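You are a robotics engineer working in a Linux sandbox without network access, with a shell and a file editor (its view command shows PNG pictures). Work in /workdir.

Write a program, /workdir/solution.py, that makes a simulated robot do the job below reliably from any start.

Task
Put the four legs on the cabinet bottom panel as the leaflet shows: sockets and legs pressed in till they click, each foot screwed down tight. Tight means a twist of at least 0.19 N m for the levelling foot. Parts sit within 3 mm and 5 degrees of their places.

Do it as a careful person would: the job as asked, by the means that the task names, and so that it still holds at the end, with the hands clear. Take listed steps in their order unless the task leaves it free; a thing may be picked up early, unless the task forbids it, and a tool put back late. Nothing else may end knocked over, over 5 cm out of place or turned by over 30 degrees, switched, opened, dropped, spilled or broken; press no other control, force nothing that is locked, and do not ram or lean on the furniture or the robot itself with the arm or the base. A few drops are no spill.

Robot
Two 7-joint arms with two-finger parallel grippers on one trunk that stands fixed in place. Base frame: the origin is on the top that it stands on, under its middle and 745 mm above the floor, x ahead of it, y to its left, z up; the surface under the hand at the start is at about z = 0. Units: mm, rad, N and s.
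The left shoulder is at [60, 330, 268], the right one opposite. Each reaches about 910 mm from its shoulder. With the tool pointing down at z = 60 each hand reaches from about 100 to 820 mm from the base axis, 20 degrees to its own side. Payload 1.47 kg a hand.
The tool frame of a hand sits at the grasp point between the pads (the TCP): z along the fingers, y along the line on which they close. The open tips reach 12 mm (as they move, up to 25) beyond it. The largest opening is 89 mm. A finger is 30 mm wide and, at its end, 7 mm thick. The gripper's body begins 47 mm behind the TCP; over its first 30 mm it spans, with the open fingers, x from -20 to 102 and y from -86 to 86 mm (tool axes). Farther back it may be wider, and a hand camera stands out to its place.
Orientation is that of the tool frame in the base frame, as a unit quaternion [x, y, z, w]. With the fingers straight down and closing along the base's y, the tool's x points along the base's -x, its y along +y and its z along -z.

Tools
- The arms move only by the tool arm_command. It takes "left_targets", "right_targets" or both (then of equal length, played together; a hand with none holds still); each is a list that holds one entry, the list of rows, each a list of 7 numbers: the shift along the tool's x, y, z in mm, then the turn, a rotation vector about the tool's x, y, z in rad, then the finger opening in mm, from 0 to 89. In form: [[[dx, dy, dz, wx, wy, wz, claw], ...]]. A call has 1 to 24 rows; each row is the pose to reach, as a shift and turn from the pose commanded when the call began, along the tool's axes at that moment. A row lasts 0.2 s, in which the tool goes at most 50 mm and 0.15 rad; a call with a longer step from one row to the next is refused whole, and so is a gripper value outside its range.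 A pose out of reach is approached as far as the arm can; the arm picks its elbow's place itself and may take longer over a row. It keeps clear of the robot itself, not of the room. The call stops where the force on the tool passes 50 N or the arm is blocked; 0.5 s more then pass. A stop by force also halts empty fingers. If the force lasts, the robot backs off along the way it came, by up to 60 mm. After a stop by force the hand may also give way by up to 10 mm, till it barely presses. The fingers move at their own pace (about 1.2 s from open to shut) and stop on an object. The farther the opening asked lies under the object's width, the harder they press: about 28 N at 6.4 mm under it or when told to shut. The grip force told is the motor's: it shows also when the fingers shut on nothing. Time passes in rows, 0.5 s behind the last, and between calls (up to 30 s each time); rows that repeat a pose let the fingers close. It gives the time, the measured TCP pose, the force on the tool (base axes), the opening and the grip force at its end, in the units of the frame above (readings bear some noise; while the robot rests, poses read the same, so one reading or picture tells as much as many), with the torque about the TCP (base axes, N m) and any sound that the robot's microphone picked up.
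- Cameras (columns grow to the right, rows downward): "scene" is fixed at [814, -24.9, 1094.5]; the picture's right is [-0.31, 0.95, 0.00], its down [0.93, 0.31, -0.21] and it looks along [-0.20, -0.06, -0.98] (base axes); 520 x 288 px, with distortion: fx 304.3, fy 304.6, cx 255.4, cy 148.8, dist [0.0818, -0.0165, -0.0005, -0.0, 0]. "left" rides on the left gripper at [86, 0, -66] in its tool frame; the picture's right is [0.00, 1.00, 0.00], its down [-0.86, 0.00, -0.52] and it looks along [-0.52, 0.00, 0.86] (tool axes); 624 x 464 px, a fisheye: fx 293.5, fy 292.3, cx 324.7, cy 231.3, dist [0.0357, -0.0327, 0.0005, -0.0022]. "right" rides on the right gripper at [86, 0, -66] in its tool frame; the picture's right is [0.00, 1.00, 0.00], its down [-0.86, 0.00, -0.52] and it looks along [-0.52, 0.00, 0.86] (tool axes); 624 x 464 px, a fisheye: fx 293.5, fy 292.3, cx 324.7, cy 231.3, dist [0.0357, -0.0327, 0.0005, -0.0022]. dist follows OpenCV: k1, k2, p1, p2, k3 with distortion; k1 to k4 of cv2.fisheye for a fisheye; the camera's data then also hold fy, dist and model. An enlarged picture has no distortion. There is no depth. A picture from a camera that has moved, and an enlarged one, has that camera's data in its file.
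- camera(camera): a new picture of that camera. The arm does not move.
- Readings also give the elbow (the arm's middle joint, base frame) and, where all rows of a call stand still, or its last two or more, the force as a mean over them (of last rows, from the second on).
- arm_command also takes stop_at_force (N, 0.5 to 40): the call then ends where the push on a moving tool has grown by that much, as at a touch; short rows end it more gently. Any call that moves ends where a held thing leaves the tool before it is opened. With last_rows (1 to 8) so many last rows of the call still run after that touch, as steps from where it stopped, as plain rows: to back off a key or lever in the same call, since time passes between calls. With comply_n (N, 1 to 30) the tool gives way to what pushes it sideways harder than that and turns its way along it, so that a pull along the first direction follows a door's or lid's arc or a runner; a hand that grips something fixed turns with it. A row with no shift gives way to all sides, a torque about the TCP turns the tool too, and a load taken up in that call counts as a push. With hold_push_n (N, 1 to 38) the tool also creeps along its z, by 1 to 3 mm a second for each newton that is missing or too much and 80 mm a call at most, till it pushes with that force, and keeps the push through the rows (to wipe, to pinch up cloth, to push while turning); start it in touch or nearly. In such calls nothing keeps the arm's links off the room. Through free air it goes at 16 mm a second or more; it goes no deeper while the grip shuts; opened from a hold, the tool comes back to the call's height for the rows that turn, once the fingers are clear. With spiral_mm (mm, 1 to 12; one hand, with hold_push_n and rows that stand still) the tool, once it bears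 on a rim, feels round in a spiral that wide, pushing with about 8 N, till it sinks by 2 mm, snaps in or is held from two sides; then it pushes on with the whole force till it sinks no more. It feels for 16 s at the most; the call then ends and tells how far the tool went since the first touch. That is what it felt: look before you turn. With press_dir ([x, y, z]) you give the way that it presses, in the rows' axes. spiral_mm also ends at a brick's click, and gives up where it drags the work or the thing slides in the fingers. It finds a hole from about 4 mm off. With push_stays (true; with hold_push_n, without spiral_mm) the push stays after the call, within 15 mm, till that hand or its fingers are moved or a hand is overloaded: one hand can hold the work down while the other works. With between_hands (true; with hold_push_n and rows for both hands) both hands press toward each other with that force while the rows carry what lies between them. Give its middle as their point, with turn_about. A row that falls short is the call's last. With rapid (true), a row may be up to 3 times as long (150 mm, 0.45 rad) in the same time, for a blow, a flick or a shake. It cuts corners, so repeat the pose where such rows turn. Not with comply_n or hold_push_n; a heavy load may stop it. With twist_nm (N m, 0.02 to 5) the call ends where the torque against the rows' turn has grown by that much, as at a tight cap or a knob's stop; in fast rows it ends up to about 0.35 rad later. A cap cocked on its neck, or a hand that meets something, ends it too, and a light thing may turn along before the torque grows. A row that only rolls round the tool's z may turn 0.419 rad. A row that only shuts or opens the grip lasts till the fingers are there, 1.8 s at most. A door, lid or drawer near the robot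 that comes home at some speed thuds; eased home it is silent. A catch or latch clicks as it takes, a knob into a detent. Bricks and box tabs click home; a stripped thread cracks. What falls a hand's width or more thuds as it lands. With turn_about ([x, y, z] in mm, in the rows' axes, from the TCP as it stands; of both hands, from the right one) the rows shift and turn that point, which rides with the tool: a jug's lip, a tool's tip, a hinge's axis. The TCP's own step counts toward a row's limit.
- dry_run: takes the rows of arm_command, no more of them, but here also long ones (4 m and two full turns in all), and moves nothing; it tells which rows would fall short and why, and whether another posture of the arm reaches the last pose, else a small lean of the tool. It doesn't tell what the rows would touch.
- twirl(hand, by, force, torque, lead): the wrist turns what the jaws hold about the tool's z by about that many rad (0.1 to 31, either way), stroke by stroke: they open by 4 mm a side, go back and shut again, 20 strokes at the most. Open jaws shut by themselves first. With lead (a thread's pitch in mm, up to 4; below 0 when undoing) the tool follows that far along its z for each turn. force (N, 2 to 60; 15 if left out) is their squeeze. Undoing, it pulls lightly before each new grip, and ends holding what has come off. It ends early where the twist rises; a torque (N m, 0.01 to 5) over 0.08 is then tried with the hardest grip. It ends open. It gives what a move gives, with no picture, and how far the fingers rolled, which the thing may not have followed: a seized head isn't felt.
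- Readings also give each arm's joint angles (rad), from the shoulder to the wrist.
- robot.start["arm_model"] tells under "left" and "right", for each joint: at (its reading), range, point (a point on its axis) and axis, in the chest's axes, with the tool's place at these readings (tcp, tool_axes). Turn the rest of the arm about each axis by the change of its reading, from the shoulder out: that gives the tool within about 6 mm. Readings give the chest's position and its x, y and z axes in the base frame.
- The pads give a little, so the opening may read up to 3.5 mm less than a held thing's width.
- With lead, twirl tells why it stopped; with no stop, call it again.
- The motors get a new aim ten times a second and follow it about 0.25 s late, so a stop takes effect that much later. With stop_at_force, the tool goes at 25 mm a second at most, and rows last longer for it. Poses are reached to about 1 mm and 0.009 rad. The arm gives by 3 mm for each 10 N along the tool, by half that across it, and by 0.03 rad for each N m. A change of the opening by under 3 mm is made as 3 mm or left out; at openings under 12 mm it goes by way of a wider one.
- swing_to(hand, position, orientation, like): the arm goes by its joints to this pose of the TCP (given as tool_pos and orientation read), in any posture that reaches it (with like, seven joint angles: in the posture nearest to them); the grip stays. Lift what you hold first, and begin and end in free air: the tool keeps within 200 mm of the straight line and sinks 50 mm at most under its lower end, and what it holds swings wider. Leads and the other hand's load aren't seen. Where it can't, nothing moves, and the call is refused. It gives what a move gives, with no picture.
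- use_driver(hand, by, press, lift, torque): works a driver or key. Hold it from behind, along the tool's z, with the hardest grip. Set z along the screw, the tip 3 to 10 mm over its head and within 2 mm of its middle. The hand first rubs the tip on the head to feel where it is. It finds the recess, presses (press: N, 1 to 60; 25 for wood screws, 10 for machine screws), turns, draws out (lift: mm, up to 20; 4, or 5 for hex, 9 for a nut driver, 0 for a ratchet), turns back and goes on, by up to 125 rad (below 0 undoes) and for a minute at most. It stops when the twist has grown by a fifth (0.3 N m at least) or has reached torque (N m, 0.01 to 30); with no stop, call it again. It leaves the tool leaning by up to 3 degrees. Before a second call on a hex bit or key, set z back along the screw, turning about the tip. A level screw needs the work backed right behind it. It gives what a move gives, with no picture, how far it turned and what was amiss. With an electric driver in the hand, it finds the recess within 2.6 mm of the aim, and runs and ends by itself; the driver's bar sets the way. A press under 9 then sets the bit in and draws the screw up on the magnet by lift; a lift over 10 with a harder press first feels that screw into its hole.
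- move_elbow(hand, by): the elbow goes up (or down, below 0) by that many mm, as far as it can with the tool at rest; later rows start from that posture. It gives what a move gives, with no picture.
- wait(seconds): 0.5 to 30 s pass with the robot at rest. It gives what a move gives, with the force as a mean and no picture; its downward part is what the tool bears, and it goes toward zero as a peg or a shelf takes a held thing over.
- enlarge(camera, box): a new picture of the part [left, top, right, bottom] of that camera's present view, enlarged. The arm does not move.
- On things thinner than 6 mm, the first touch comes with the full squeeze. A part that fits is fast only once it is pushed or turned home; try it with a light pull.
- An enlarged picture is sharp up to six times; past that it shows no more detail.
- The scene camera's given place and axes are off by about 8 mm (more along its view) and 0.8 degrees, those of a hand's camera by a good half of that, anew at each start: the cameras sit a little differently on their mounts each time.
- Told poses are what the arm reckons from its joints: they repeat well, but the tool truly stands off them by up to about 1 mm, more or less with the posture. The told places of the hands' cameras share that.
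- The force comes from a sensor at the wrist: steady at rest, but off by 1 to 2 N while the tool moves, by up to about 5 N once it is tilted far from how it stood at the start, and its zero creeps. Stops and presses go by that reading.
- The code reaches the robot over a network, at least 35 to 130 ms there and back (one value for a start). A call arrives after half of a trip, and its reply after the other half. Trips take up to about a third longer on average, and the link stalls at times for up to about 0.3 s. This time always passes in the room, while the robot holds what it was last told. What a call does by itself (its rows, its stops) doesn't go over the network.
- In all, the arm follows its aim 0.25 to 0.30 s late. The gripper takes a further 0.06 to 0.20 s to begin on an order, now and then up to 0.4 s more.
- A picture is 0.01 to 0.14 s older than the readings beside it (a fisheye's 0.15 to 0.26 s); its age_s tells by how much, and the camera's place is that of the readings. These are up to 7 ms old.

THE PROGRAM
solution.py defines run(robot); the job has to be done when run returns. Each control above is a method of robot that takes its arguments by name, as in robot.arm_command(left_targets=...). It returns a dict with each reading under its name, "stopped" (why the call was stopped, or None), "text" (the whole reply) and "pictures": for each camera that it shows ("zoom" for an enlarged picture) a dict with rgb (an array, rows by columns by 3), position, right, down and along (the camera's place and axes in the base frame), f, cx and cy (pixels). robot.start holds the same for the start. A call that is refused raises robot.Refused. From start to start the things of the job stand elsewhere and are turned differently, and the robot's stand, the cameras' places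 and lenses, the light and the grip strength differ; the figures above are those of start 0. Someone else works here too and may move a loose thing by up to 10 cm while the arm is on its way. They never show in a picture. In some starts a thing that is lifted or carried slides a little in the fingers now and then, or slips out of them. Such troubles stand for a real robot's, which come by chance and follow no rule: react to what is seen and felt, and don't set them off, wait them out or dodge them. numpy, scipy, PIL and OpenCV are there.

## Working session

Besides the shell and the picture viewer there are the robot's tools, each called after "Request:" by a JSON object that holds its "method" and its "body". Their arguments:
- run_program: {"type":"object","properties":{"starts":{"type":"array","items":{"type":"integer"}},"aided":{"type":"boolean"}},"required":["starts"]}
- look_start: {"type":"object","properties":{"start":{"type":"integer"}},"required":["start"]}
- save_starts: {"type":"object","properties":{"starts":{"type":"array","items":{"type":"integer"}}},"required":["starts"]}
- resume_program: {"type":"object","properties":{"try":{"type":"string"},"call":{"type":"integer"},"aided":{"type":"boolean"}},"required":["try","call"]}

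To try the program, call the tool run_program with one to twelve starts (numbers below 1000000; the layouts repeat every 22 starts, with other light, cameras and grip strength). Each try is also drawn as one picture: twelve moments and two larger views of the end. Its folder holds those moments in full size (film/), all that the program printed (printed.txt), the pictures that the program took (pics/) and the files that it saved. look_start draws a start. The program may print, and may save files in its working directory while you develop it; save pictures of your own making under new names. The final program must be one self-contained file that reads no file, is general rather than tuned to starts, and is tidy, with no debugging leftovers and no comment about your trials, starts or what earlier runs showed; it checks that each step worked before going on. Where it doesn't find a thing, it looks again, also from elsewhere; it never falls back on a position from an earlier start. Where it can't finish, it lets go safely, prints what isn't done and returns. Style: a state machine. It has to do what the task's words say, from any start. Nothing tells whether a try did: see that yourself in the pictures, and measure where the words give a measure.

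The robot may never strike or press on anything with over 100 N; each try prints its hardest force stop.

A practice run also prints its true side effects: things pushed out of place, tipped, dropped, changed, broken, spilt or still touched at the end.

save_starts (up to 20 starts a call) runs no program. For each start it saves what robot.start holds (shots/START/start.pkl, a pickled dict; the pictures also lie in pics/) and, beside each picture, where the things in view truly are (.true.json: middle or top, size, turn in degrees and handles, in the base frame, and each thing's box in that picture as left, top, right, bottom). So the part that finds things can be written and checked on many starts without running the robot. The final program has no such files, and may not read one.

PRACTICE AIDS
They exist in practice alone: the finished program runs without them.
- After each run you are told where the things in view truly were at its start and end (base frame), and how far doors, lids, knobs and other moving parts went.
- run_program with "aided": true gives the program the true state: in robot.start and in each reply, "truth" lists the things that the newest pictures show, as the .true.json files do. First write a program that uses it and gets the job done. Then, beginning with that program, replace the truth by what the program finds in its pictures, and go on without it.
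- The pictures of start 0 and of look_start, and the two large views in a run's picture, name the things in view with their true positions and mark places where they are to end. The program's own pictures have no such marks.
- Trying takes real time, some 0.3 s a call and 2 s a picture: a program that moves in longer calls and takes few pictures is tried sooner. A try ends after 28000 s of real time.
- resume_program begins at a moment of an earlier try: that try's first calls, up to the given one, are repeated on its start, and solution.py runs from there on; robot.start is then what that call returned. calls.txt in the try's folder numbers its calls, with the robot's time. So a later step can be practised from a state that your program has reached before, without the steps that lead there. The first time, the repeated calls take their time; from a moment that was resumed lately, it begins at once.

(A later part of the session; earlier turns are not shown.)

Request:
{"method": "run_program", "body": {"starts": [316,319,322,312], "aided": true}}

```text
start 316: the program ran to its end; ended at 1005 s after 709 calls; force stops 0; side effects: none; picture: runs/087_start316/film.png
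truly, at the start (base frame, mm): leg socket middle [582.0, -595.0, 31.0], turned 84.0 degrees; cabinet leg middle [393.0, -575.0, 59.0], turned 84.0 degrees; levelling foot middle [487.0, -585.0, 27.0], turned 84.0 degrees; leg socket middle [591.0, -504.0, 31.0], turned 84.0 degrees; cabinet leg middle [403.0, -484.0, 59.0], turned 84.0 degrees; levelling foot middle [497.0, -494.0, 27.0], turned 84.0 degrees; leg socket middle [578.0, 134.0, 31.0], turned 86.0 degrees; cabinet leg middle [388.0, 148.0, 59.0], turned 86.0 degrees; levelling foot middle [483.0, 141.0, 27.0], turned 86.0 degrees; leg socket middle [584.0, 226.0, 31.0], turned 86.0 degrees; cabinet leg middle [395.0, 239.0, 59.0], turned 86.0 degrees; levelling foot middle [489.0, 233.0, 27.0], turned 86.0 degrees; leg holder middle [492.0, -540.0, 11.0], turned 84.0 degrees; leg holder middle [486.0, 187.0, 11.0], turned 86.0 degrees; cabinet bottom panel middle [485.0, -175.0, 9.0], turned 90.0 degrees; cabinet base leaflet middle [196.0, -52.0, 133.0], turned 89.0 degrees
truly, at the end (base frame, mm): leg socket middle [405.0, -345.0, 27.0], turned 90.0 degrees; cabinet leg middle [405.0, -345.0, 79.0], turned 59.0 degrees; levelling foot middle [405.0, -345.0, 129.0], turned 70.0 degrees; leg socket middle [565.0, -346.0, 27.0], turned 90.0 degrees; cabinet leg middle [565.0, -346.0, 79.0], turned 86.0 degrees; levelling foot middle [565.0, -346.0, 129.0], turned 96.0 degrees; leg socket middle [567.0, -6.0, 27.0], turned 90.0 degrees; cabinet leg middle [567.0, -6.0, 79.0], turned 86.0 degrees; levelling foot middle [567.0, -6.0, 129.0], turned 96.0 degrees; leg socket middle [407.0, -5.0, 27.0], turned 90.0 degrees; cabinet leg middle [407.0, -5.0, 79.0], turned 88.0 degrees; levelling foot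 middle [407.0, -5.0, 129.0], turned 98.0 degrees; leg holder middle [492.0, -540.0, 11.0], turned 84.0 degrees; leg holder middle [486.0, 187.0, 11.0], turned 86.0 degrees; cabinet base leaflet middle [196.0, -52.0, 133.0], turned 89.0 degrees
heard pop screw the far left foot # 318
forced the far left foot pop
At the far left foot: its leg has come out of the socket's catch
heard pop screw the near left foot # 434
forced the near left foot pop
At the near left foot: its leg has come out of the socket's catch
heard pop screw the far right foot # 537
forced the far right foot pop
At the far right foot: its leg has come out of the socket's catch
heard pop screw the near right foot # 676
forced the near right foot snap
calls 709 looks 109

start 319: the program ran to its end; ended at 1010 s after 695 calls; force stops 0; side effects: none; picture: runs/087_start319/film.png
truly, at the start (base frame, mm): leg socket middle [580.0, -371.0, 31.0], turned 90.0 degrees; cabinet leg middle [390.0, -371.0, 59.0], turned 90.0 degrees; levelling foot middle [485.0, -371.0, 27.0], turned 90.0 degrees; leg socket middle [580.0, -279.0, 31.0], turned 90.0 degrees; cabinet leg middle [390.0, -279.0, 59.0], turned 90.0 degrees; levelling foot middle [485.0, -279.0, 27.0], turned 90.0 degrees; leg socket middle [558.0, 332.0, 31.0], turned 85.0 degrees; cabinet leg middle [369.0, 347.0, 59.0], turned 85.0 degrees; levelling foot middle [464.0, 339.0, 27.0], turned 85.0 degrees; leg socket middle [566.0, 423.0, 31.0], turned 85.0 degrees; cabinet leg middle [376.0, 439.0, 59.0], turned 85.0 degrees; levelling foot middle [471.0, 431.0, 27.0], turned 85.0 degrees; leg holder middle [467.0, 385.0, 11.0], turned 85.0 degrees; cabinet bottom panel middle [485.0, 25.0, 9.0], turned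 90.0 degrees; leg holder middle [485.0, -325.0, 11.0], turned 90.0 degrees; cabinet base leaflet middle [190.0, -16.0, 133.0], turned 80.0 degrees
truly, at the end (base frame, mm): leg socket middle [405.0, -144.0, 27.0], turned 90.0 degrees; cabinet leg middle [405.0, -144.0, 79.0], turned 87.0 degrees; levelling foot middle [405.0, -144.0, 129.0], turned 99.0 degrees; leg socket middle [565.0, -145.0, 27.0], turned 90.0 degrees; cabinet leg middle [565.0, -145.0, 79.0], turned 88.0 degrees; levelling foot middle [565.0, -145.0, 129.0], turned 98.0 degrees; leg socket middle [567.0, 195.0, 27.0], turned 90.0 degrees; cabinet leg middle [567.0, 195.0, 79.0], turned 85.0 degrees; levelling foot middle [567.0, 195.0, 129.0], turned 97.0 degrees; leg socket middle [407.0, 195.0, 27.0], turned 90.0 degrees; cabinet leg middle [407.0, 196.0, 79.0], turned 87.0 degrees; levelling foot middle [407.0, 196.0, 129.0], turned 98.0 degrees; leg holder middle [485.0, -325.0, 11.0], turned 90.0 degrees; leg holder middle [467.0, 385.0, 11.0], turned 85.0 degrees
heard pop screw the far left foot # 316
forced the far left foot pop
At the far left foot: its leg has come out of the socket's catch
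heard pop screw the near left foot # 415
forced the near left foot pop
At the near left foot: its leg has come out of the socket's catch
heard pop screw the far right foot # 534
forced the far right foot pop
At the far right foot: its leg has come out of the socket's catch
heard pop screw the near right foot # 650
forced the near right foot pop
At the near right foot: its leg has come out of the socket's catch
calls 695 looks 103

start 322: the program ran to its end; ended at 1029 s after 729 calls; force stops 0; side effects: none; picture: runs/087_start322/film.png
truly, at the start (base frame, mm): leg socket middle [580.0, -521.0, 31.0], turned 90.0 degrees; cabinet leg middle [390.0, -521.0, 59.0], turned 90.0 degrees; levelling foot middle [485.0, -521.0, 27.0], turned 90.0 degrees; leg socket middle [580.0, -429.0, 31.0], turned 90.0 degrees; cabinet leg middle [390.0, -429.0, 59.0], turned 90.0 degrees; levelling foot middle [485.0, -429.0, 27.0], turned 90.0 degrees; leg socket middle [574.0, 187.0, 31.0], turned 89.0 degrees; cabinet leg middle [384.0, 191.0, 59.0], turned 89.0 degrees; levelling foot middle [479.0, 189.0, 27.0], turned 89.0 degrees; leg socket middle [576.0, 279.0, 31.0], turned 89.0 degrees; cabinet leg middle [386.0, 283.0, 59.0], turned 89.0 degrees; levelling foot middle [481.0, 281.0, 27.0], turned 89.0 degrees; cabinet base leaflet middle [179.0, -33.0, 133.0], turned 87.0 degrees; leg holder middle [480.0, 235.0, 11.0], turned 89.0 degrees; cabinet bottom panel middle [485.0, -125.0, 9.0], turned 90.0 degrees; leg holder middle [485.0, -475.0, 11.0], turned 90.0 degrees
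truly, at the end (base frame, mm): leg socket middle [405.0, -295.0, 27.0], turned 90.0 degrees; cabinet leg middle [405.0, -295.0, 79.0], turned 86.0 degrees; levelling foot middle [405.0, -295.0, 129.0], turned 95.0 degrees; leg socket middle [565.0, -295.0, 27.0], turned 90.0 degrees; cabinet leg middle [565.0, -295.0, 79.0], turned 86.0 degrees; levelling foot middle [565.0, -295.0, 129.0], turned 96.0 degrees; leg socket middle [566.0, 44.0, 27.0], turned 90.0 degrees; cabinet leg middle [566.0, 45.0, 79.0], turned 87.0 degrees; levelling foot middle [566.0, 45.0, 129.0], turned 97.0 degrees; leg socket middle [406.0, 45.0, 27.0], turned 90.0 degrees; cabinet leg middle [406.0, 45.0, 79.0], turned 87.0 degrees; levelling foot middle [406.0, 45.0, 129.0], turned 97.0 degrees; leg holder middle [485.0, -475.0, 11.0], turned 90.0 degrees; leg holder middle [480.0, 235.0, 11.0], turned 89.0 degrees; cabinet base leaflet middle [185.0, -35.0, 133.0], turned 89.0 degrees
truly, parts that move: vice handle turns from 0 (shut) to 4900 (open) degrees: 0 at the start, 0 to 0 on the way, 0 at the end
heard pop screw the far left foot # 332
forced the far left foot pop
At the far left foot: its leg has come out of the socket's catch
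heard pop screw the near left foot # 444
forced the near left foot pop
At the near left foot: its leg has come out of the socket's catch
heard pop screw the far right foot # 564
forced the far right foot pop
At the far right foot: its leg has come out of the socket's catch
heard pop screw the near right foot # 678
forced the near right foot pop
At the near right foot: its leg has come out of the socket's catch
calls 729 looks 112

start 312: the program ran to its end; ended at 1007 s after 708 calls; force stops 0; side effects: none; picture: runs/087_start312/film.png
truly, at the start (base frame, mm): leg socket middle [580.0, -471.0, 31.0], turned 90.0 degrees; cabinet leg middle [390.0, -471.0, 59.0], turned 90.0 degrees; levelling foot middle [485.0, -471.0, 27.0], turned 90.0 degrees; leg socket middle [580.0, -379.0, 31.0], turned 90.0 degrees; cabinet leg middle [390.0, -379.0, 59.0], turned 90.0 degrees; levelling foot middle [485.0, -379.0, 27.0], turned 90.0 degrees; leg socket middle [573.0, 243.0, 31.0], turned 91.0 degrees; cabinet leg middle [383.0, 240.0, 59.0], turned 91.0 degrees; levelling foot middle [478.0, 241.0, 27.0], turned 91.0 degrees; leg socket middle [572.0, 335.0, 31.0], turned 91.0 degrees; cabinet leg middle [382.0, 332.0, 59.0], turned 91.0 degrees; levelling foot middle [477.0, 333.0, 27.0], turned 91.0 degrees; cabinet base leaflet middle [192.0, -38.0, 133.0], turned 87.0 degrees; cabinet bottom panel middle [485.0, -75.0, 9.0], turned 90.0 degrees; leg holder middle [485.0, -425.0, 11.0], turned 90.0 degrees; leg holder middle [477.0, 287.0, 11.0], turned 91.0 degrees
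truly, at the end (base frame, mm): leg socket middle [405.0, -245.0, 27.0], turned 90.0 degrees; cabinet leg middle [405.0, -245.0, 79.0], turned 87.0 degrees; levelling foot middle [405.0, -245.0, 129.0], turned 99.0 degrees; leg socket middle [565.0, -245.0, 27.0], turned 90.0 degrees; cabinet leg middle [565.0, -245.0, 79.0], turned 87.0 degrees; levelling foot middle [565.0, -245.0, 129.0], turned 98.0 degrees; leg socket middle [566.0, 94.0, 27.0], turned 90.0 degrees; cabinet leg middle [566.0, 95.0, 79.0], turned 86.0 degrees; levelling foot middle [566.0, 95.0, 129.0], turned 95.0 degrees; leg socket middle [406.0, 95.0, 27.0], turned 90.0 degrees; cabinet leg middle [406.0, 95.0, 79.0], turned 87.0 degrees; levelling foot middle [406.0, 95.0, 129.0], turned 99.0 degrees; leg holder middle [485.0, -425.0, 11.0], turned 90.0 degrees; leg holder middle [477.0, 287.0, 11.0], turned 91.0 degrees
truly, parts that move: vice handle turns from 0 (shut) to 4900 (open) degrees: 0 at the start, 0 to 0 on the way, 0 at the end
heard pop screw the far left foot # 313
forced the far left foot pop
At the far left foot: its leg has come out of the socket's catch
heard pop screw the near left foot # 444
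forced the near left foot pop
At the near left foot: its leg has come out of the socket's catch
heard pop screw the far right foot # 558
forced the far right foot pop
At the far right foot: its leg has come out of the socket's catch
heard pop screw the near right foot # 672
forced the near right foot snap
calls 708 looks 117
```

```bash
cd /workdir; grep -h " way " runs/087_*/log.txt; for r in runs/087_*; do echo $r; awk '/^RESEAT/{p=1;printf "%s %s: ",$3,$4} /^VERIFY/{if(p)print ""; p=0} p&&/ n(10|4|5) /&&!/hold_push/&&!/stop_at/{match($0,/j7 [-0-9.]+ e\[[^]]*\]/); printf "%s ", substr($0,RSTART+3,RLENGTH-3)}' $r/log.txt | sed 's/ e\[/[/g' | cut -c1-220; done
```

```text
     way [0] of 10 [565.01 101.85  99.98] yaw -90 lean 60
     way [0] of 5 [405.38 101.88  99.98] yaw -90 lean 60
     way [0] of 7 [ 564.24 -237.69   99.98] yaw -90 lean 60
     way [0] of 10 [565.26   2.12  99.98] yaw -90 lean 60
     way [0] of 5 [405.41   2.38  99.98] yaw -90 lean 60
     way [0] of 10 [ 564.6  -338.13   99.98] yaw -90 lean 60
     way [2] of 9 [560.5  201.51  99.98] yaw -60 lean 60
     way [0] of 4 [404.47 187.96  99.98] yaw 90 lean 60
     way [0] of 7 [ 559.84 -150.67   99.98] yaw 45 lean 60
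     way [0] of 3 [ 405.12 -138.05   99.98] yaw -90 lean 60
     way [0] of 10 [564.71  52.06  99.98] yaw -90 lean 60
     way [0] of 5 [404.85  52.32  99.98] yaw -90 lean 60
     way [0] of 7 [ 563.5  -289.28   99.98] yaw -90 lean 60
     way [0] of 3 [ 403.76 -288.38   99.98] yaw -90 lean 60
runs/087_start312
far left: -1.07[0.14 0.30 0.35] -2.08[-0.32 0.22 0.34] -2.35[-0.29 0.49 0.34] -2.07[-0.33 0.21 0.34] -1.15[0.03 0.21 0.36] 0.39[0.16 0.21 0.22] 
near left: -1.00[0.37 -0.19 0.22] -2.11[0.43 -0.33 -0.40] -2.58[0.43 0.08 -0.41] -2.10[0.39 -0.34 -0.37] -1.12[0.28 -0.29 0.20] 0.40[0.09 -0.31 0.38] 
far right: 1.73[0.25 0.12 -0.09] 2.23[0.68 0.58 -0.07] 2.42[0.66 0.75 -0.07] 2.43[0.67 0.78 -0.08] 2.23[0.71 0.58 -0.12] 1.82[0.33 0.14 -0.08] 0.26[0.24 0.14 0.02] 
runs/087_start316
far left: -0.89[0.31 0.50 0.38] -2.00[-0.33 0.28 0.61] -2.28[-0.29 0.58 0.58] -1.99[-0.34 0.27 0.61] -0.94[0.17 0.39 0.43] 0.57[0.34 0.36 0.22] 
near left: -0.79[0.35 0.04 0.42] -2.09[0.35 -0.25 -0.02] -2.54[0.35 0.13 -0.02] -2.07[0.33 -0.25 -0.01] -0.91[0.26 -0.09 0.42] 0.66[0.20 -0.10 0.48] 
far right: 1.52[0.13 0.11 -0.16] 2.23[0.52 0.39 -0.07] 2.43[0.51 0.61 -0.08] 2.22[0.55 0.39 -0.10] 1.62[0.20 0.09 -0.14] 0.05[0.13 0.09 -0.07] 
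runs/087_start319
far left: -2.08[-0.07 -0.13 -0.05] -2.50[-0.07 0.21 -0.05] -2.05[-0.07 -0.14 -0.06] -0.85[-0.04 0.04 0.23] 
near left: 1.78[-0.13 -0.39 0.44] 2.69[0.17 0.43 0.85] 2.90[0.23 0.68 0.75] 2.68[0.17 0.43 0.85] 1.89[-0.15 -0.34 0.56] 0.39[0.09 -0.31 0.35] 
far right: -2.06[0.44 -0.26 -0.21] -2.62[0.39 0.12 -0.24] -2.02[0.40 -0.27 -0.18] -0.46[0.15 0.06 0.16] 
near right: 1.97[0.12 -0.29 0.33] 2.67[0.48 0.50 0.59] 2.84[0.54 0.69 0.49] 2.64[0.53 0.48 0.53] 2.08[0.18 -0.22 0.38] 0.55[0.33 -0.21 0.24] 
runs/087_start322
far left: -0.97[0.21 0.39 0.38] -2.05[-0.33 0.24 0.47] -2.32[-0.28 0.52 0.45] -2.03[-0.33 0.23 0.46] -1.05[0.09 0.29 0.41] 0.49[0.24 0.27 0.23] 
near left: -0.91[0.34 -0.09 0.33] -2.10[0.39 -0.30 -0.21] -2.56[0.39 0.09 -0.21] -2.08[0.36 -0.31 -0.19] -1.02[0.26 -0.21 0.32] 0.53[0.11 -0.22 0.46] 
far right: 1.64[0.17 0.11 -0.11] 2.25[0.58 0.47 -0.05] 2.44[0.58 0.68 -0.06] 2.23[0.61 0.47 -0.08] 1.72[0.24 0.11 -0.09] 0.15[0.17 0.11 -0.01] 
near right: 1.59[-0.13 -0.45 0.20] 2.50[-0.08 0.09 0.84] 2.81[0.01 0.43 0.74] 2.49[-0.03 0.08 0.78] 1.68[-0.10 -0.44 0.29] 0.21[0.17 -0.42 0.05] 
```

```bash
cd /workdir; sed -n '/^def find_boards/,$p' src/30_vision.py; dev/build.sh final; wc solution.py; awk 'length>120' solution.py | wc -l
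```

```text
def find_boards(view, shape, half, top):
    """The places, best first, where a rectangular board stands out from the table."""
    ground = table_grid(top)
    shown = view.shows(ground).astype(np.float32)
    plan = view.sample(shape.channel, view.project(ground)).astype(np.float32) * shown
    reach = np.ceil((np.hypot(*half) + 20) / MAP_STEP)
    grid = np.stack(np.meshgrid(*[np.arange(-reach, reach + 1) * MAP_STEP] * 2, indexing="ij"), -1)
    best, best_yaw = np.full(plan.shape, -np.inf), np.zeros(plan.shape)
    for yaw in np.radians(np.arange(-45, 46, 3)):
        beyond = (np.abs(grid @ turn(UP, yaw)[:2, :2]) - half).max(-1)
        means = []
        for band in ((beyond > -15) & (beyond < 0), (beyond > 0) & (beyond < 15)):
            kernel = (band / band.sum()).astype(np.float32)
            cover = cv2.filter2D(shown, -1, kernel, borderType=cv2.BORDER_CONSTANT)
            means.append(cv2.filter2D(plan, -1, kernel, borderType=cv2.BORDER_CONSTANT) / (cover + 1e-3))
        score = np.where(cover > 0.6, (means[0] - means[1]) * np.sqrt(np.abs(cover)), -np.inf)
        best_yaw[score > best] = yaw
        best = np.maximum(best, score)
    matches = []
    for _ in range(3):
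        peak = np.unravel_index(best.argmax(), best.shape)
        if best[peak] < 0.03:
            break
        matches.append(fit_board(view, shape, pose_at(*ground[peak], best_yaw[peak])))
        best[np.linalg.norm(ground - ground[peak], axis=-1) < 120] = -np.inf
    return sorted(matches, key=lambda match: -match.share)


def calibrate(views, rough):
    """The camera's mount and the panel's pose that explain the bare panel in all views, or None."""
    traces = []
    for view in views:
        match = fit([view], BARE_PANEL, fit_board(view, BARE_PANEL, rough).pose, range(6))
        if match.share > 0.75:
            traces.append(Trace(view, BARE_PANEL, match.pose, 1.5))
    if len(traces) < 4:
        return None
    usual = np.array([4, 4, 6, 0.008, 0.008, 0.008])

    def misses(guess):
        panel = pose_at(*guess[6:8], PANEL_TOP, guess[8])
        for trace in traces:
            trace.view.set_mount(guess[:6])
        return np.concatenate([guess[:6] / usual] + [trace.misses(panel) * np.sqrt(trace.trust) for trace in traces])

    result = least_squares(misses, np.r_[np.zeros(6), rough[[X, Y, YAW]]], x_scale=np.r_[usual, 4, 4, 0.01],
                           loss="soft_l1", f_scale=0.3)
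    if np.percentile(np.abs(misses(result.x)), 75) > 0.8:
        return None
    return result.x[:6], pose_at(*result.x[6:8], PANEL_TOP, result.x[8])


DIRECTIONS, MOST_SHIFT = 12, 60     # of edges that are told apart, and of an outline in pixels
LEAFLET_X, BRINK_X = 340.0, 695.0   # the open table lies between the leaflet and its far edge


def edge_windows(view):
    """For each direction and pixel, how clear the edges round it are."""
    down, right = np.gradient(view.channels["light"]) / view.channels["glow"] * view.channels["unknown"]
    maps = []
    for angle in np.arange(DIRECTIONS) * np.pi / DIRECTIONS:
        across, along = np.cos(angle) * right + np.sin(angle) * down, np.cos(angle) * down - np.sin(angle) * right
        slope = np.maximum(np.abs(across) - 1.5 * np.abs(along), 0).astype(np.float32)
        clear = cv2.GaussianBlur(cv2.dilate(slope / (slope + 0.03), np.ones((3, 3))), (0, 0), 1.0)
        maps.append(np.pad(clear, MOST_SHIFT) - 0.25)
    return np.lib.stride_tricks.sliding_window_view(np.array(maps), (2 * MOST_SHIFT + 1,) * 2, (1, 2))[..., ::2, ::2]


def attitudes(spins, step):
    """Axes spread evenly over all the ways that a part can lie."""
    for tilt in np.linspace(0, np.pi, 2 * round(np.pi / 2 / step) + 1):
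        for heading in np.linspace(0, 2 * np.pi, max(1, int(2 * np.pi * np.sin(tilt) / step)), endpoint=False):
            for spin in 0.1 + np.arange(spins) * np.pi / spins:
                yield Rotation.from_euler("ZXZ", [heading, tilt, spin]).as_matrix()


def middle_of(shape, pose):
    return pose[:3] + axes_of(pose)[:, Z] * shape.points[:, Z].min() / 2


def guess_loose(views, shape, spins, spots, span):
    """The rough poses, best first, in which a part might lie within span of one of the spots."""
    windows = [edge_windows(view) for view in views]
    steps = np.arange(-span, span + 1, 2.5)
    shifts = np.stack(np.meshgrid(steps, steps, np.arange(0.0, 31.0, 6.0)), -1).reshape(-1, 3)
    half_length = -shape.points[:, Z].min() / 2
    guesses = []
    for spot in spots:
        middle = np.r_[spot[:2], half_length]
        moves = [view.project(middle + shifts) - view.project(middle) for view in views]
        moves = np.clip(np.round((np.array(moves) + MOST_SHIFT) / 2), 0, MOST_SHIFT).astype(int)
        for axes in attitudes(spins, min(0.3, 10 / half_length)):
            pose = pose_of(np.r_[spot[:2] + half_length * axes[:2, Z], -(shape.points @ axes[Z]).min()], axes)
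            score = np.zeros(len(shifts))
            for view, window, move in zip(views, windows, moves):
                rows, points, normals, _ = view.outline(shape, pose)
                u, v = np.round(view.project(points)).astype(int).T
                direction = np.round(np.arctan2(normals[:, 1], normals[:, 0]) * DIRECTIONS / np.pi).astype(int)
                score += np.tensordot(rows[:, 11], window[direction % DIRECTIONS, v, u], 1)[move[:, 1], move[:, 0]]
            guesses.append((score.max(), pose + np.r_[shifts[score.argmax()], 0, 0, 0]))
    chosen = []
    for _, pose in sorted(guesses, key=lambda guess: -guess[0]):
        if len(chosen) < 14 + 2 * len(spots) and sum(apart(pose, other) < 30 for other in chosen) < 10:
            chosen.append(pose)
    return chosen


def fit_loose(views, shape, guesses):
    """The matches, best first, to which rough poses of a fallen part lead."""
    matches = [fit(views, shape, pose, range(6), (4, 3, 2, 1.5)) for pose in guesses]
    return sorted((match for match in matches if LEAFLET_X < middle_of(shape, match.pose)[X] < BRINK_X),
                  key=lambda match: -match.evidence)


 1421  7481 64584 solution.py
0
```

Request:
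{"method": "run_program", "body": {"starts": [330,331,332,333,334,335,336,337,338,339,340,341]}}

```text
start 330: the program ran to its end; ended at 837 s after 573 calls; force stops 0; side effects: none; picture: runs/088_start330/film.png
truly, at the start (base frame, mm): leg socket middle [590.0, -476.0, 31.0], turned 93.0 degrees; cabinet leg middle [400.0, -486.0, 59.0], turned 93.0 degrees; levelling foot middle [495.0, -481.0, 27.0], turned 93.0 degrees; leg socket middle [585.0, -384.0, 31.0], turned 93.0 degrees; cabinet leg middle [395.0, -394.0, 59.0], turned 93.0 degrees; levelling foot middle [490.0, -389.0, 27.0], turned 93.0 degrees; leg socket middle [580.0, 229.0, 31.0], turned 90.0 degrees; cabinet leg middle [390.0, 229.0, 59.0], turned 90.0 degrees; levelling foot middle [485.0, 229.0, 27.0], turned 90.0 degrees; leg socket middle [580.0, 321.0, 31.0], turned 90.0 degrees; cabinet leg middle [390.0, 321.0, 59.0], turned 90.0 degrees; levelling foot middle [485.0, 321.0, 27.0], turned 90.0 degrees; cabinet bottom panel middle [485.0, -75.0, 9.0], turned 90.0 degrees; cabinet base leaflet middle [182.0, -45.0, 133.0], turned 93.0 degrees; leg holder middle [492.0, -435.0, 11.0], turned 93.0 degrees; leg holder middle [485.0, 275.0, 11.0], turned 90.0 degrees
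truly, at the end (base frame, mm): leg socket middle [405.0, -245.0, 27.0], turned 90.0 degrees; cabinet leg middle [405.0, -245.0, 79.0], turned 87.0 degrees; levelling foot middle [405.0, -245.0, 129.0], turned 106.0 degrees; leg socket middle [565.0, -245.0, 27.0], turned 90.0 degrees; cabinet leg middle [565.0, -245.0, 79.0], turned 90.0 degrees; levelling foot middle [565.0, -245.0, 129.0], turned 101.0 degrees; leg socket middle [565.0, 95.0, 27.0], turned 90.0 degrees; cabinet leg middle [565.0, 95.0, 79.0], turned 85.0 degrees; levelling foot middle [565.0, 95.0, 129.0], turned 101.0 degrees; leg socket middle [405.0, 95.0, 27.0], turned 90.0 degrees; cabinet leg middle [405.0, 95.0, 79.0], turned 87.0 degrees; levelling foot middle [405.0, 95.0, 129.0], turned 98.0 degrees; leg holder middle [485.0, 275.0, 11.0], turned 90.0 degrees; leg holder middle [492.0, -435.0, 11.0], turned 93.0 degrees
truly, parts that move: vice handle turns from 0 (shut) to 4900 (open) degrees: 0 at the start, 0 to 0 on the way, 0 at the end

start 331: the program ran to its end; ended at 826 s after 568 calls; force stops 0; side effects: none; picture: runs/088_start331/film.png
truly, at the start (base frame, mm): leg socket middle [590.0, -578.0, 31.0], turned 93.0 degrees; cabinet leg middle [400.0, -588.0, 59.0], turned 93.0 degrees; levelling foot middle [495.0, -583.0, 27.0], turned 93.0 degrees; leg socket middle [585.0, -486.0, 31.0], turned 93.0 degrees; cabinet leg middle [395.0, -496.0, 59.0], turned 93.0 degrees; levelling foot middle [490.0, -491.0, 27.0], turned 93.0 degrees; leg socket middle [579.0, 144.0, 31.0], turned 93.0 degrees; cabinet leg middle [389.0, 133.0, 59.0], turned 93.0 degrees; levelling foot middle [484.0, 138.0, 27.0], turned 93.0 degrees; leg socket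 middle [573.0, 236.0, 31.0], turned 93.0 degrees; cabinet leg middle [384.0, 225.0, 59.0], turned 93.0 degrees; levelling foot middle [479.0, 230.0, 27.0], turned 93.0 degrees; cabinet bottom panel middle [485.0, -175.0, 9.0], turned 90.0 degrees; cabinet base leaflet middle [190.0, -64.0, 133.0], turned 92.0 degrees; leg holder middle [481.0, 184.0, 11.0], turned 93.0 degrees; leg holder middle [492.0, -537.0, 11.0], turned 93.0 degrees
truly, at the end (base frame, mm): leg socket middle [405.0, -345.0, 27.0], turned 90.0 degrees; cabinet leg middle [405.0, -345.0, 79.0], turned 82.0 degrees; levelling foot middle [405.0, -345.0, 129.0], turned 91.0 degrees; leg socket middle [565.0, -345.0, 27.0], turned 90.0 degrees; cabinet leg middle [565.0, -345.0, 79.0], turned 90.0 degrees; levelling foot middle [565.0, -345.0, 129.0], turned 101.0 degrees; leg socket middle [565.0, -6.0, 27.0], turned 90.0 degrees; cabinet leg middle [565.0, -5.0, 79.0], turned 90.0 degrees; levelling foot middle [565.0, -5.0, 129.0], turned 99.0 degrees; leg socket middle [405.0, -5.0, 27.0], turned 90.0 degrees; cabinet leg middle [405.0, -5.0, 79.0], turned 90.0 degrees; levelling foot middle [405.0, -5.0, 129.0], turned 101.0 degrees; leg holder middle [481.0, 184.0, 11.0], turned 93.0 degrees; leg holder middle [492.0, -537.0, 11.0], turned 93.0 degrees; cabinet base leaflet middle [190.0, -64.0, 133.0], turned 92.0 degrees
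truly, parts that move: vice handle turns from 0 (shut) to 4900 (open) degrees: 0 at the start, 0 to 0 on the way, 0 at the end

start 332: the program ran to its end; ended at 798 s after 558 calls; force stops 0; side effects: none; picture: runs/088_start332/film.png
truly, at the start (base frame, mm): leg socket middle [580.0, -471.0, 31.0], turned 90.0 degrees; cabinet leg middle [390.0, -471.0, 59.0], turned 90.0 degrees; levelling foot middle [485.0, -471.0, 27.0], turned 90.0 degrees; leg socket middle [580.0, -379.0, 31.0], turned 90.0 degrees; cabinet leg middle [390.0, -379.0, 59.0], turned 90.0 degrees; levelling foot middle [485.0, -379.0, 27.0], turned 90.0 degrees; leg socket middle [580.0, 229.0, 31.0], turned 90.0 degrees; cabinet leg middle [390.0, 229.0, 59.0], turned 90.0 degrees; levelling foot middle [485.0, 229.0, 27.0], turned 90.0 degrees; leg socket middle [580.0, 321.0, 31.0], turned 90.0 degrees; cabinet leg middle [390.0, 321.0, 59.0], turned 90.0 degrees; levelling foot middle [485.0, 321.0, 27.0], turned 90.0 degrees; leg holder middle [485.0, 275.0, 11.0], turned 90.0 degrees; cabinet base leaflet middle [201.0, -48.0, 133.0], turned 85.0 degrees; cabinet bottom panel middle [485.0, -75.0, 9.0], turned 90.0 degrees; leg holder middle [485.0, -425.0, 11.0], turned 90.0 degrees
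truly, at the end (base frame, mm): leg socket middle [405.0, -245.0, 27.0], turned 90.0 degrees; cabinet leg middle [405.0, -245.0, 79.0], turned 90.0 degrees; levelling foot middle [405.0, -245.0, 129.0], turned 101.0 degrees; leg socket middle [565.0, -245.0, 27.0], turned 90.0 degrees; cabinet leg middle [565.0, -245.0, 79.0], turned 90.0 degrees; levelling foot middle [565.0, -245.0, 129.0], turned 101.0 degrees; leg socket middle [565.0, 95.0, 27.0], turned 90.0 degrees; cabinet leg middle [565.0, 95.0, 79.0], turned 90.0 degrees; levelling foot middle [565.0, 95.0, 129.0], turned 100.0 degrees; leg socket middle [405.0, 95.0, 27.0], turned 90.0 degrees; cabinet leg middle [405.0, 95.0, 79.0], turned 90.0 degrees; levelling foot middle [405.0, 95.0, 129.0], turned 101.0 degrees; leg holder middle [485.0, 275.0, 11.0], turned 90.0 degrees; leg holder middle [485.0, -425.0, 11.0], turned 90.0 degrees
truly, parts that move: vice handle turns from 0 (shut) to 4900 (open) degrees: 0 at the start, 0 to 0 on the way, 0 at the end

start 333: the program ran to its end; ended at 765 s after 542 calls; force stops 0; side effects: none; picture: runs/088_start333/film.png
truly, at the start (base frame, mm): leg socket middle [580.0, -471.0, 31.0], turned 90.0 degrees; cabinet leg middle [390.0, -471.0, 59.0], turned 90.0 degrees; levelling foot middle [485.0, -471.0, 27.0], turned 90.0 degrees; leg socket middle [580.0, -379.0, 31.0], turned 90.0 degrees; cabinet leg middle [390.0, -379.0, 59.0], turned 90.0 degrees; levelling foot middle [485.0, -379.0, 27.0], turned 90.0 degrees; leg socket middle [580.0, 229.0, 31.0], turned 90.0 degrees; cabinet leg middle [390.0, 229.0, 59.0], turned 90.0 degrees; levelling foot middle [485.0, 229.0, 27.0], turned 90.0 degrees; leg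 socket middle [580.0, 321.0, 31.0], turned 90.0 degrees; cabinet leg middle [390.0, 321.0, 59.0], turned 90.0 degrees; levelling foot middle [485.0, 321.0, 27.0], turned 90.0 degrees; cabinet base leaflet middle [196.0, -58.0, 133.0], turned 85.0 degrees; leg holder middle [485.0, 275.0, 11.0], turned 90.0 degrees; leg holder middle [485.0, -425.0, 11.0], turned 90.0 degrees; cabinet bottom panel middle [485.0, -75.0, 9.0], turned 90.0 degrees
truly, at the end (base frame, mm): leg socket middle [405.0, -245.0, 27.0], turned 90.0 degrees; cabinet leg middle [405.0, -245.0, 79.0], turned 90.0 degrees; levelling foot middle [405.0, -245.0, 129.0], turned 101.0 degrees; leg socket middle [565.0, -245.0, 27.0], turned 90.0 degrees; cabinet leg middle [565.0, -246.0, 79.0], turned 90.0 degrees; levelling foot middle [565.0, -246.0, 129.0], turned 101.0 degrees; leg socket middle [565.0, 94.0, 27.0], turned 90.0 degrees; cabinet leg middle [565.0, 94.0, 79.0], turned 90.0 degrees; levelling foot middle [565.0, 94.0, 129.0], turned 102.0 degrees; leg socket middle [405.0, 95.0, 27.0], turned 90.0 degrees; cabinet leg middle [405.0, 95.0, 79.0], turned 90.0 degrees; levelling foot middle [405.0, 95.0, 129.0], turned 100.0 degrees; leg holder middle [485.0, -425.0, 11.0], turned 90.0 degrees; leg holder middle [485.0, 275.0, 11.0], turned 90.0 degrees
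truly, parts that move: vice handle turns from 0 (shut) to 4900 (open) degrees: 0 at the start, 0 to 0 on the way, 0 at the end

start 334: the program ran to its end; ended at 804 s after 556 calls; force stops 0; side effects: none; picture: runs/088_start334/film.png
truly, at the start (base frame, mm): leg socket middle [580.0, -471.0, 31.0], turned 90.0 degrees; cabinet leg middle [390.0, -471.0, 59.0], turned 90.0 degrees; levelling foot middle [485.0, -471.0, 27.0], turned 90.0 degrees; leg socket middle [580.0, -379.0, 31.0], turned 90.0 degrees; cabinet leg middle [390.0, -379.0, 59.0], turned 90.0 degrees; levelling foot middle [485.0, -379.0, 27.0], turned 90.0 degrees; leg socket middle [573.0, 243.0, 31.0], turned 91.0 degrees; cabinet leg middle [383.0, 240.0, 59.0], turned 91.0 degrees; levelling foot middle [478.0, 241.0, 27.0], turned 91.0 degrees; leg socket middle [572.0, 335.0, 31.0], turned 91.0 degrees; cabinet leg middle [382.0, 332.0, 59.0], turned 91.0 degrees; levelling foot middle [477.0, 333.0, 27.0], turned 91.0 degrees; cabinet base leaflet middle [192.0, -38.0, 133.0], turned 87.0 degrees; cabinet bottom panel middle [485.0, -75.0, 9.0], turned 90.0 degrees; leg holder middle [477.0, 287.0, 11.0], turned 91.0 degrees; leg holder middle [485.0, -425.0, 11.0], turned 90.0 degrees
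truly, at the end (base frame, mm): leg socket middle [404.0, -245.0, 27.0], turned 90.0 degrees; cabinet leg middle [404.0, -245.0, 79.0], turned 90.0 degrees; levelling foot middle [404.0, -245.0, 129.0], turned 101.0 degrees; leg socket middle [564.0, -245.0, 27.0], turned 90.0 degrees; cabinet leg middle [564.0, -245.0, 79.0], turned 82.0 degrees; levelling foot middle [564.0, -245.0, 129.0], turned 98.0 degrees; leg socket middle [565.0, 94.0, 27.0], turned 90.0 degrees; cabinet leg middle [565.0, 95.0, 79.0], turned 90.0 degrees; levelling foot middle [565.0, 95.0, 129.0], turned 105.0 degrees; leg socket middle [405.0, 95.0, 27.0], turned 90.0 degrees; cabinet leg middle [405.0, 95.0, 79.0], turned 90.0 degrees; levelling foot middle [405.0, 95.0, 129.0], turned 102.0 degrees; leg holder middle [485.0, -425.0, 11.0], turned 90.0 degrees; leg holder middle [477.0, 287.0, 11.0], turned 91.0 degrees
truly, parts that move: vice handle turns from 0 (shut) to 4900 (open) degrees: 0 at the start, 0 to 0 on the way, 0 at the end

start 335: the program ran to its end; ended at 854 s after 570 calls; force stops 0; side effects: none; picture: runs/088_start335/film.png
truly, at the start (base frame, mm): leg socket middle [580.0, -471.0, 31.0], turned 90.0 degrees; cabinet leg middle [390.0, -471.0, 59.0], turned 90.0 degrees; levelling foot middle [485.0, -471.0, 27.0], turned 90.0 degrees; leg socket middle [580.0, -379.0, 31.0], turned 90.0 degrees; cabinet leg middle [390.0, -379.0, 59.0], turned 90.0 degrees; levelling foot middle [485.0, -379.0, 27.0], turned 90.0 degrees; leg socket middle [556.0, 238.0, 31.0], turned 87.0 degrees; cabinet leg middle [366.0, 248.0, 59.0], turned 87.0 degrees; levelling foot middle [461.0, 243.0, 27.0], turned 87.0 degrees; leg socket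 middle [560.0, 330.0, 31.0], turned 87.0 degrees; cabinet leg middle [371.0, 340.0, 59.0], turned 87.0 degrees; levelling foot middle [465.0, 335.0, 27.0], turned 87.0 degrees; cabinet bottom panel middle [485.0, -75.0, 9.0], turned 90.0 degrees; cabinet base leaflet middle [189.0, -37.0, 133.0], turned 91.0 degrees; leg holder middle [485.0, -425.0, 11.0], turned 90.0 degrees; leg holder middle [463.0, 289.0, 11.0], turned 87.0 degrees
truly, at the end (base frame, mm): leg socket middle [403.0, -246.0, 27.0], turned 90.0 degrees; cabinet leg middle [403.0, -246.0, 79.0], turned 91.0 degrees; levelling foot middle [403.0, -246.0, 129.0], turned 98.0 degrees; leg socket middle [563.0, -246.0, 27.0], turned 90.0 degrees; cabinet leg middle [563.0, -246.0, 79.0], turned 90.0 degrees; levelling foot middle [563.0, -246.0, 129.0], turned 104.0 degrees; leg socket middle [564.0, 93.0, 27.0], turned 90.0 degrees; cabinet leg middle [564.0, 94.0, 79.0], turned 90.0 degrees; levelling foot middle [564.0, 94.0, 129.0], turned 99.0 degrees; leg socket middle [404.0, 94.0, 27.0], turned 90.0 degrees; cabinet leg middle [404.0, 94.0, 79.0], turned 90.0 degrees; levelling foot middle [404.0, 94.0, 129.0], turned 98.0 degrees; leg holder middle [485.0, -427.0, 11.0], turned 90.0 degrees; leg holder middle [463.0, 289.0, 11.0], turned 87.0 degrees
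truly, parts that move: vice handle turns from 0 (shut) to 4900 (open) degrees: 0 at the start, 0 to 0 on the way, 0 at the end

start 336: the program ran to its end; ended at 803 s after 550 calls; force stops 0; side effects: none; picture: runs/088_start336/film.png
truly, at the start (base frame, mm): leg socket middle [589.0, -478.0, 31.0], turned 96.0 degrees; cabinet leg middle [400.0, -496.0, 59.0], turned 96.0 degrees; levelling foot middle [494.0, -487.0, 27.0], turned 96.0 degrees; leg socket middle [580.0, -386.0, 31.0], turned 96.0 degrees; cabinet leg middle [391.0, -405.0, 59.0], turned 96.0 degrees; levelling foot middle [485.0, -396.0, 27.0], turned 96.0 degrees; leg socket middle [577.0, 233.0, 31.0], turned 87.0 degrees; cabinet leg middle [387.0, 244.0, 59.0], turned 87.0 degrees; levelling foot middle [482.0, 238.0, 27.0], turned 87.0 degrees; leg socket middle [582.0, 325.0, 31.0], turned 87.0 degrees; cabinet leg middle [392.0, 336.0, 59.0], turned 87.0 degrees; levelling foot middle [487.0, 330.0, 27.0], turned 87.0 degrees; cabinet base leaflet middle [193.0, -24.0, 133.0], turned 81.0 degrees; cabinet bottom panel middle [485.0, -75.0, 9.0], turned 90.0 degrees; leg holder middle [490.0, -441.0, 11.0], turned 96.0 degrees; leg holder middle [485.0, 284.0, 11.0], turned 87.0 degrees
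truly, at the end (base frame, mm): leg socket middle [405.0, -245.0, 27.0], turned 90.0 degrees; cabinet leg middle [405.0, -245.0, 79.0], turned 90.0 degrees; levelling foot middle [405.0, -245.0, 129.0], turned 101.0 degrees; leg socket middle [565.0, -245.0, 27.0], turned 90.0 degrees; cabinet leg middle [565.0, -245.0, 79.0], turned 90.0 degrees; levelling foot middle [565.0, -245.0, 129.0], turned 100.0 degrees; leg socket middle [565.0, 94.0, 27.0], turned 90.0 degrees; cabinet leg middle [565.0, 95.0, 79.0], turned 90.0 degrees; levelling foot middle [565.0, 95.0, 129.0], turned 100.0 degrees; leg socket middle [405.0, 95.0, 27.0], turned 90.0 degrees; cabinet leg middle [405.0, 95.0, 79.0], turned 90.0 degrees; levelling foot middle [405.0, 95.0, 129.0], turned 101.0 degrees; leg holder middle [490.0, -442.0, 11.0], turned 95.0 degrees; leg holder middle [485.0, 284.0, 11.0], turned 87.0 degrees
truly, parts that move: vice handle turns from 0 (shut) to 4900 (open) degrees: 0 at the start, 0 to 0 on the way, 0 at the end

start 337: the program ran to its end; ended at 814 s after 572 calls; force stops 0; side effects: none; picture: runs/088_start337/film.png
truly, at the start (base frame, mm): leg socket middle [587.0, -473.0, 31.0], turned 91.0 degrees; cabinet leg middle [397.0, -476.0, 59.0], turned 91.0 degrees; levelling foot middle [492.0, -475.0, 27.0], turned 91.0 degrees; leg socket middle [585.0, -381.0, 31.0], turned 91.0 degrees; cabinet leg middle [395.0, -384.0, 59.0], turned 91.0 degrees; levelling foot middle [490.0, -383.0, 27.0], turned 91.0 degrees; leg socket middle [569.0, 237.0, 31.0], turned 89.0 degrees; cabinet leg middle [379.0, 242.0, 59.0], turned 89.0 degrees; levelling foot middle [474.0, 240.0, 27.0], turned 89.0 degrees; leg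 socket middle [571.0, 329.0, 31.0], turned 89.0 degrees; cabinet leg middle [381.0, 334.0, 59.0], turned 89.0 degrees; levelling foot middle [476.0, 331.0, 27.0], turned 89.0 degrees; cabinet bottom panel middle [485.0, -75.0, 9.0], turned 90.0 degrees; cabinet base leaflet middle [182.0, -46.0, 133.0], turned 92.0 degrees; leg holder middle [491.0, -429.0, 11.0], turned 91.0 degrees; leg holder middle [475.0, 286.0, 11.0], turned 89.0 degrees
truly, at the end (base frame, mm): leg socket middle [405.0, -245.0, 27.0], turned 90.0 degrees; cabinet leg middle [405.0, -245.0, 79.0], turned 90.0 degrees; levelling foot middle [405.0, -245.0, 129.0], turned 99.0 degrees; leg socket middle [565.0, -245.0, 27.0], turned 90.0 degrees; cabinet leg middle [565.0, -245.0, 79.0], turned 90.0 degrees; levelling foot middle [565.0, -245.0, 129.0], turned 100.0 degrees; leg socket middle [565.0, 95.0, 27.0], turned 90.0 degrees; cabinet leg middle [565.0, 95.0, 79.0], turned 89.0 degrees; levelling foot middle [565.0, 95.0, 129.0], turned 103.0 degrees; leg socket middle [405.0, 95.0, 27.0], turned 90.0 degrees; cabinet leg middle [405.0, 95.0, 79.0], turned 90.0 degrees; levelling foot middle [405.0, 95.0, 129.0], turned 101.0 degrees; leg holder middle [491.0, -429.0, 11.0], turned 91.0 degrees; leg holder middle [475.0, 285.0, 11.0], turned 89.0 degrees
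truly, parts that move: vice handle turns from 0 (shut) to 4900 (open) degrees: 0 at the start, 0 to 0 on the way, 0 at the end

start 338: the program ran to its end; ended at 846 s after 589 calls; force stops 0; side effects: none; picture: runs/088_start338/film.png
truly, at the start (base frame, mm): leg socket middle [582.0, -595.0, 31.0], turned 84.0 degrees; cabinet leg middle [393.0, -575.0, 59.0], turned 84.0 degrees; levelling foot middle [487.0, -585.0, 27.0], turned 84.0 degrees; leg socket middle [591.0, -504.0, 31.0], turned 84.0 degrees; cabinet leg middle [403.0, -484.0, 59.0], turned 84.0 degrees; levelling foot middle [497.0, -494.0, 27.0], turned 84.0 degrees; leg socket middle [578.0, 134.0, 31.0], turned 86.0 degrees; cabinet leg middle [388.0, 148.0, 59.0], turned 86.0 degrees; levelling foot middle [483.0, 141.0, 27.0], turned 86.0 degrees; leg socket middle [584.0, 226.0, 31.0], turned 86.0 degrees; cabinet leg middle [395.0, 239.0, 59.0], turned 86.0 degrees; levelling foot middle [489.0, 233.0, 27.0], turned 86.0 degrees; leg holder middle [486.0, 187.0, 11.0], turned 86.0 degrees; cabinet base leaflet middle [196.0, -52.0, 133.0], turned 89.0 degrees; cabinet bottom panel middle [485.0, -175.0, 9.0], turned 90.0 degrees; leg holder middle [492.0, -540.0, 11.0], turned 84.0 degrees
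truly, at the end (base frame, mm): leg socket middle [405.0, -345.0, 27.0], turned 90.0 degrees; cabinet leg middle [405.0, -346.0, 79.0], turned 87.0 degrees; levelling foot middle [405.0, -346.0, 129.0], turned 88.0 degrees; leg socket middle [565.0, -345.0, 27.0], turned 90.0 degrees; cabinet leg middle [565.0, -345.0, 79.0], turned 85.0 degrees; levelling foot middle [565.0, -345.0, 129.0], turned 99.0 degrees; leg socket middle [565.0, -6.0, 27.0], turned 90.0 degrees; cabinet leg middle [565.0, -6.0, 79.0], turned 88.0 degrees; levelling foot middle [565.0, -6.0, 129.0], turned 96.0 degrees; leg socket middle [405.0, -5.0, 27.0], turned 90.0 degrees; cabinet leg middle [405.0, -5.0, 79.0], turned 90.0 degrees; levelling foot middle [405.0, -5.0, 129.0], turned 100.0 degrees; leg holder middle [486.0, 186.0, 11.0], turned 86.0 degrees; leg holder middle [492.0, -540.0, 11.0], turned 84.0 degrees; cabinet base leaflet middle [196.0, -52.0, 133.0], turned 89.0 degrees

start 339: the program ran to its end; ended at 782 s after 555 calls; force stops 0; side effects: none; picture: runs/088_start339/film.png
truly, at the start (base frame, mm): leg socket middle [580.0, -471.0, 31.0], turned 90.0 degrees; cabinet leg middle [390.0, -471.0, 59.0], turned 90.0 degrees; levelling foot middle [485.0, -471.0, 27.0], turned 90.0 degrees; leg socket middle [580.0, -379.0, 31.0], turned 90.0 degrees; cabinet leg middle [390.0, -379.0, 59.0], turned 90.0 degrees; levelling foot middle [485.0, -379.0, 27.0], turned 90.0 degrees; leg socket middle [585.0, 235.0, 31.0], turned 89.0 degrees; cabinet leg middle [395.0, 238.0, 59.0], turned 89.0 degrees; levelling foot middle [490.0, 237.0, 27.0], turned 89.0 degrees; leg socket middle [586.0, 327.0, 31.0], turned 89.0 degrees; cabinet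 leg middle [396.0, 330.0, 59.0], turned 89.0 degrees; levelling foot middle [491.0, 329.0, 27.0], turned 89.0 degrees; cabinet bottom panel middle [485.0, -75.0, 9.0], turned 90.0 degrees; cabinet base leaflet middle [183.0, -50.0, 133.0], turned 87.0 degrees; leg holder middle [485.0, -425.0, 11.0], turned 90.0 degrees; leg holder middle [490.0, 283.0, 11.0], turned 89.0 degrees
truly, at the end (base frame, mm): leg socket middle [404.0, -245.0, 27.0], turned 90.0 degrees; cabinet leg middle [404.0, -245.0, 79.0], turned 88.0 degrees; levelling foot middle [404.0, -245.0, 129.0], turned 97.0 degrees; leg socket middle [564.0, -245.0, 27.0], turned 90.0 degrees; cabinet leg middle [564.0, -245.0, 79.0], turned 90.0 degrees; levelling foot middle [564.0, -245.0, 129.0], turned 99.0 degrees; leg socket middle [565.0, 94.0, 27.0], turned 90.0 degrees; cabinet leg middle [565.0, 95.0, 79.0], turned 90.0 degrees; levelling foot middle [565.0, 95.0, 129.0], turned 100.0 degrees; leg socket middle [405.0, 95.0, 27.0], turned 90.0 degrees; cabinet leg middle [405.0, 95.0, 79.0], turned 90.0 degrees; levelling foot middle [405.0, 95.0, 129.0], turned 102.0 degrees; leg holder middle [485.0, -425.0, 11.0], turned 90.0 degrees; leg holder middle [490.0, 283.0, 11.0], turned 89.0 degrees
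truly, parts that move: vice handle turns from 0 (shut) to 4900 (open) degrees: 0 at the start, 0 to 0 on the way, 0 at the end

start 340: the program ran to its end; ended at 813 s after 579 calls; force stops 0; side effects: none; picture: runs/088_start340/film.png
truly, at the start (base frame, mm): leg socket middle [580.0, -471.0, 31.0], turned 90.0 degrees; cabinet leg middle [390.0, -471.0, 59.0], turned 90.0 degrees; levelling foot middle [485.0, -471.0, 27.0], turned 90.0 degrees; leg socket middle [580.0, -379.0, 31.0], turned 90.0 degrees; cabinet leg middle [390.0, -379.0, 59.0], turned 90.0 degrees; levelling foot middle [485.0, -379.0, 27.0], turned 90.0 degrees; leg socket middle [566.0, 232.0, 31.0], turned 90.0 degrees; cabinet leg middle [376.0, 233.0, 59.0], turned 90.0 degrees; levelling foot middle [471.0, 232.0, 27.0], turned 90.0 degrees; leg socket middle [567.0, 324.0, 31.0], turned 90.0 degrees; cabinet leg middle [377.0, 325.0, 59.0], turned 90.0 degrees; levelling foot middle [472.0, 324.0, 27.0], turned 90.0 degrees; cabinet base leaflet middle [186.0, -41.0, 133.0], turned 95.0 degrees; cabinet bottom panel middle [485.0, -75.0, 9.0], turned 90.0 degrees; leg holder middle [472.0, 278.0, 11.0], turned 90.0 degrees; leg holder middle [485.0, -425.0, 11.0], turned 90.0 degrees
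truly, at the end (base frame, mm): leg socket middle [405.0, -245.0, 27.0], turned 90.0 degrees; cabinet leg middle [405.0, -245.0, 79.0], turned 90.0 degrees; levelling foot middle [405.0, -245.0, 129.0], turned 101.0 degrees; leg socket middle [565.0, -245.0, 27.0], turned 90.0 degrees; cabinet leg middle [565.0, -245.0, 79.0], turned 90.0 degrees; levelling foot middle [565.0, -245.0, 129.0], turned 100.0 degrees; leg socket middle [565.0, 94.0, 27.0], turned 90.0 degrees; cabinet leg middle [565.0, 95.0, 79.0], turned 90.0 degrees; levelling foot middle [565.0, 95.0, 129.0], turned 100.0 degrees; leg socket middle [405.0, 94.0, 27.0], turned 90.0 degrees; cabinet leg middle [405.0, 95.0, 79.0], turned 90.0 degrees; levelling foot middle [405.0, 95.0, 129.0], turned 101.0 degrees; leg holder middle [485.0, -425.0, 11.0], turned 90.0 degrees; leg holder middle [472.0, 278.0, 11.0], turned 90.0 degrees
truly, parts that move: vice handle turns from 0 (shut) to 4900 (open) degrees: 0 at the start, 0 to 0 on the way, 0 at the end

start 341: the program ran to its end; ended at 809 s after 578 calls; force stops 0; side effects: none; picture: runs/088_start341/film.png
truly, at the start (base frame, mm): leg socket middle [580.0, -371.0, 31.0], turned 90.0 degrees; cabinet leg middle [390.0, -371.0, 59.0], turned 90.0 degrees; levelling foot middle [485.0, -371.0, 27.0], turned 90.0 degrees; leg socket middle [580.0, -279.0, 31.0], turned 90.0 degrees; cabinet leg middle [390.0, -279.0, 59.0], turned 90.0 degrees; levelling foot middle [485.0, -279.0, 27.0], turned 90.0 degrees; leg socket middle [558.0, 332.0, 31.0], turned 85.0 degrees; cabinet leg middle [369.0, 347.0, 59.0], turned 85.0 degrees; levelling foot middle [464.0, 339.0, 27.0], turned 85.0 degrees; leg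 socket middle [566.0, 423.0, 31.0], turned 85.0 degrees; cabinet leg middle [376.0, 439.0, 59.0], turned 85.0 degrees; levelling foot middle [471.0, 431.0, 27.0], turned 85.0 degrees; leg holder middle [467.0, 385.0, 11.0], turned 85.0 degrees; cabinet bottom panel middle [485.0, 25.0, 9.0], turned 90.0 degrees; leg holder middle [485.0, -325.0, 11.0], turned 90.0 degrees; cabinet base leaflet middle [190.0, -16.0, 133.0], turned 80.0 degrees
truly, at the end (base frame, mm): leg socket middle [404.0, -145.0, 27.0], turned 90.0 degrees; cabinet leg middle [404.0, -145.0, 79.0], turned 90.0 degrees; levelling foot middle [404.0, -145.0, 129.0], turned 108.0 degrees; leg socket middle [564.0, -145.0, 27.0], turned 90.0 degrees; cabinet leg middle [564.0, -145.0, 79.0], turned 83.0 degrees; levelling foot middle [564.0, -145.0, 129.0], turned 101.0 degrees; leg socket middle [565.0, 195.0, 27.0], turned 90.0 degrees; cabinet leg middle [565.0, 195.0, 79.0], turned 90.0 degrees; levelling foot middle [565.0, 195.0, 129.0], turned 104.0 degrees; leg socket middle [405.0, 195.0, 27.0], turned 90.0 degrees; cabinet leg middle [405.0, 195.0, 79.0], turned 90.0 degrees; levelling foot middle [405.0, 195.0, 129.0], turned 98.0 degrees; leg holder middle [485.0, -325.0, 11.0], turned 90.0 degrees; leg holder middle [467.0, 385.0, 11.0], turned 85.0 degrees
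```

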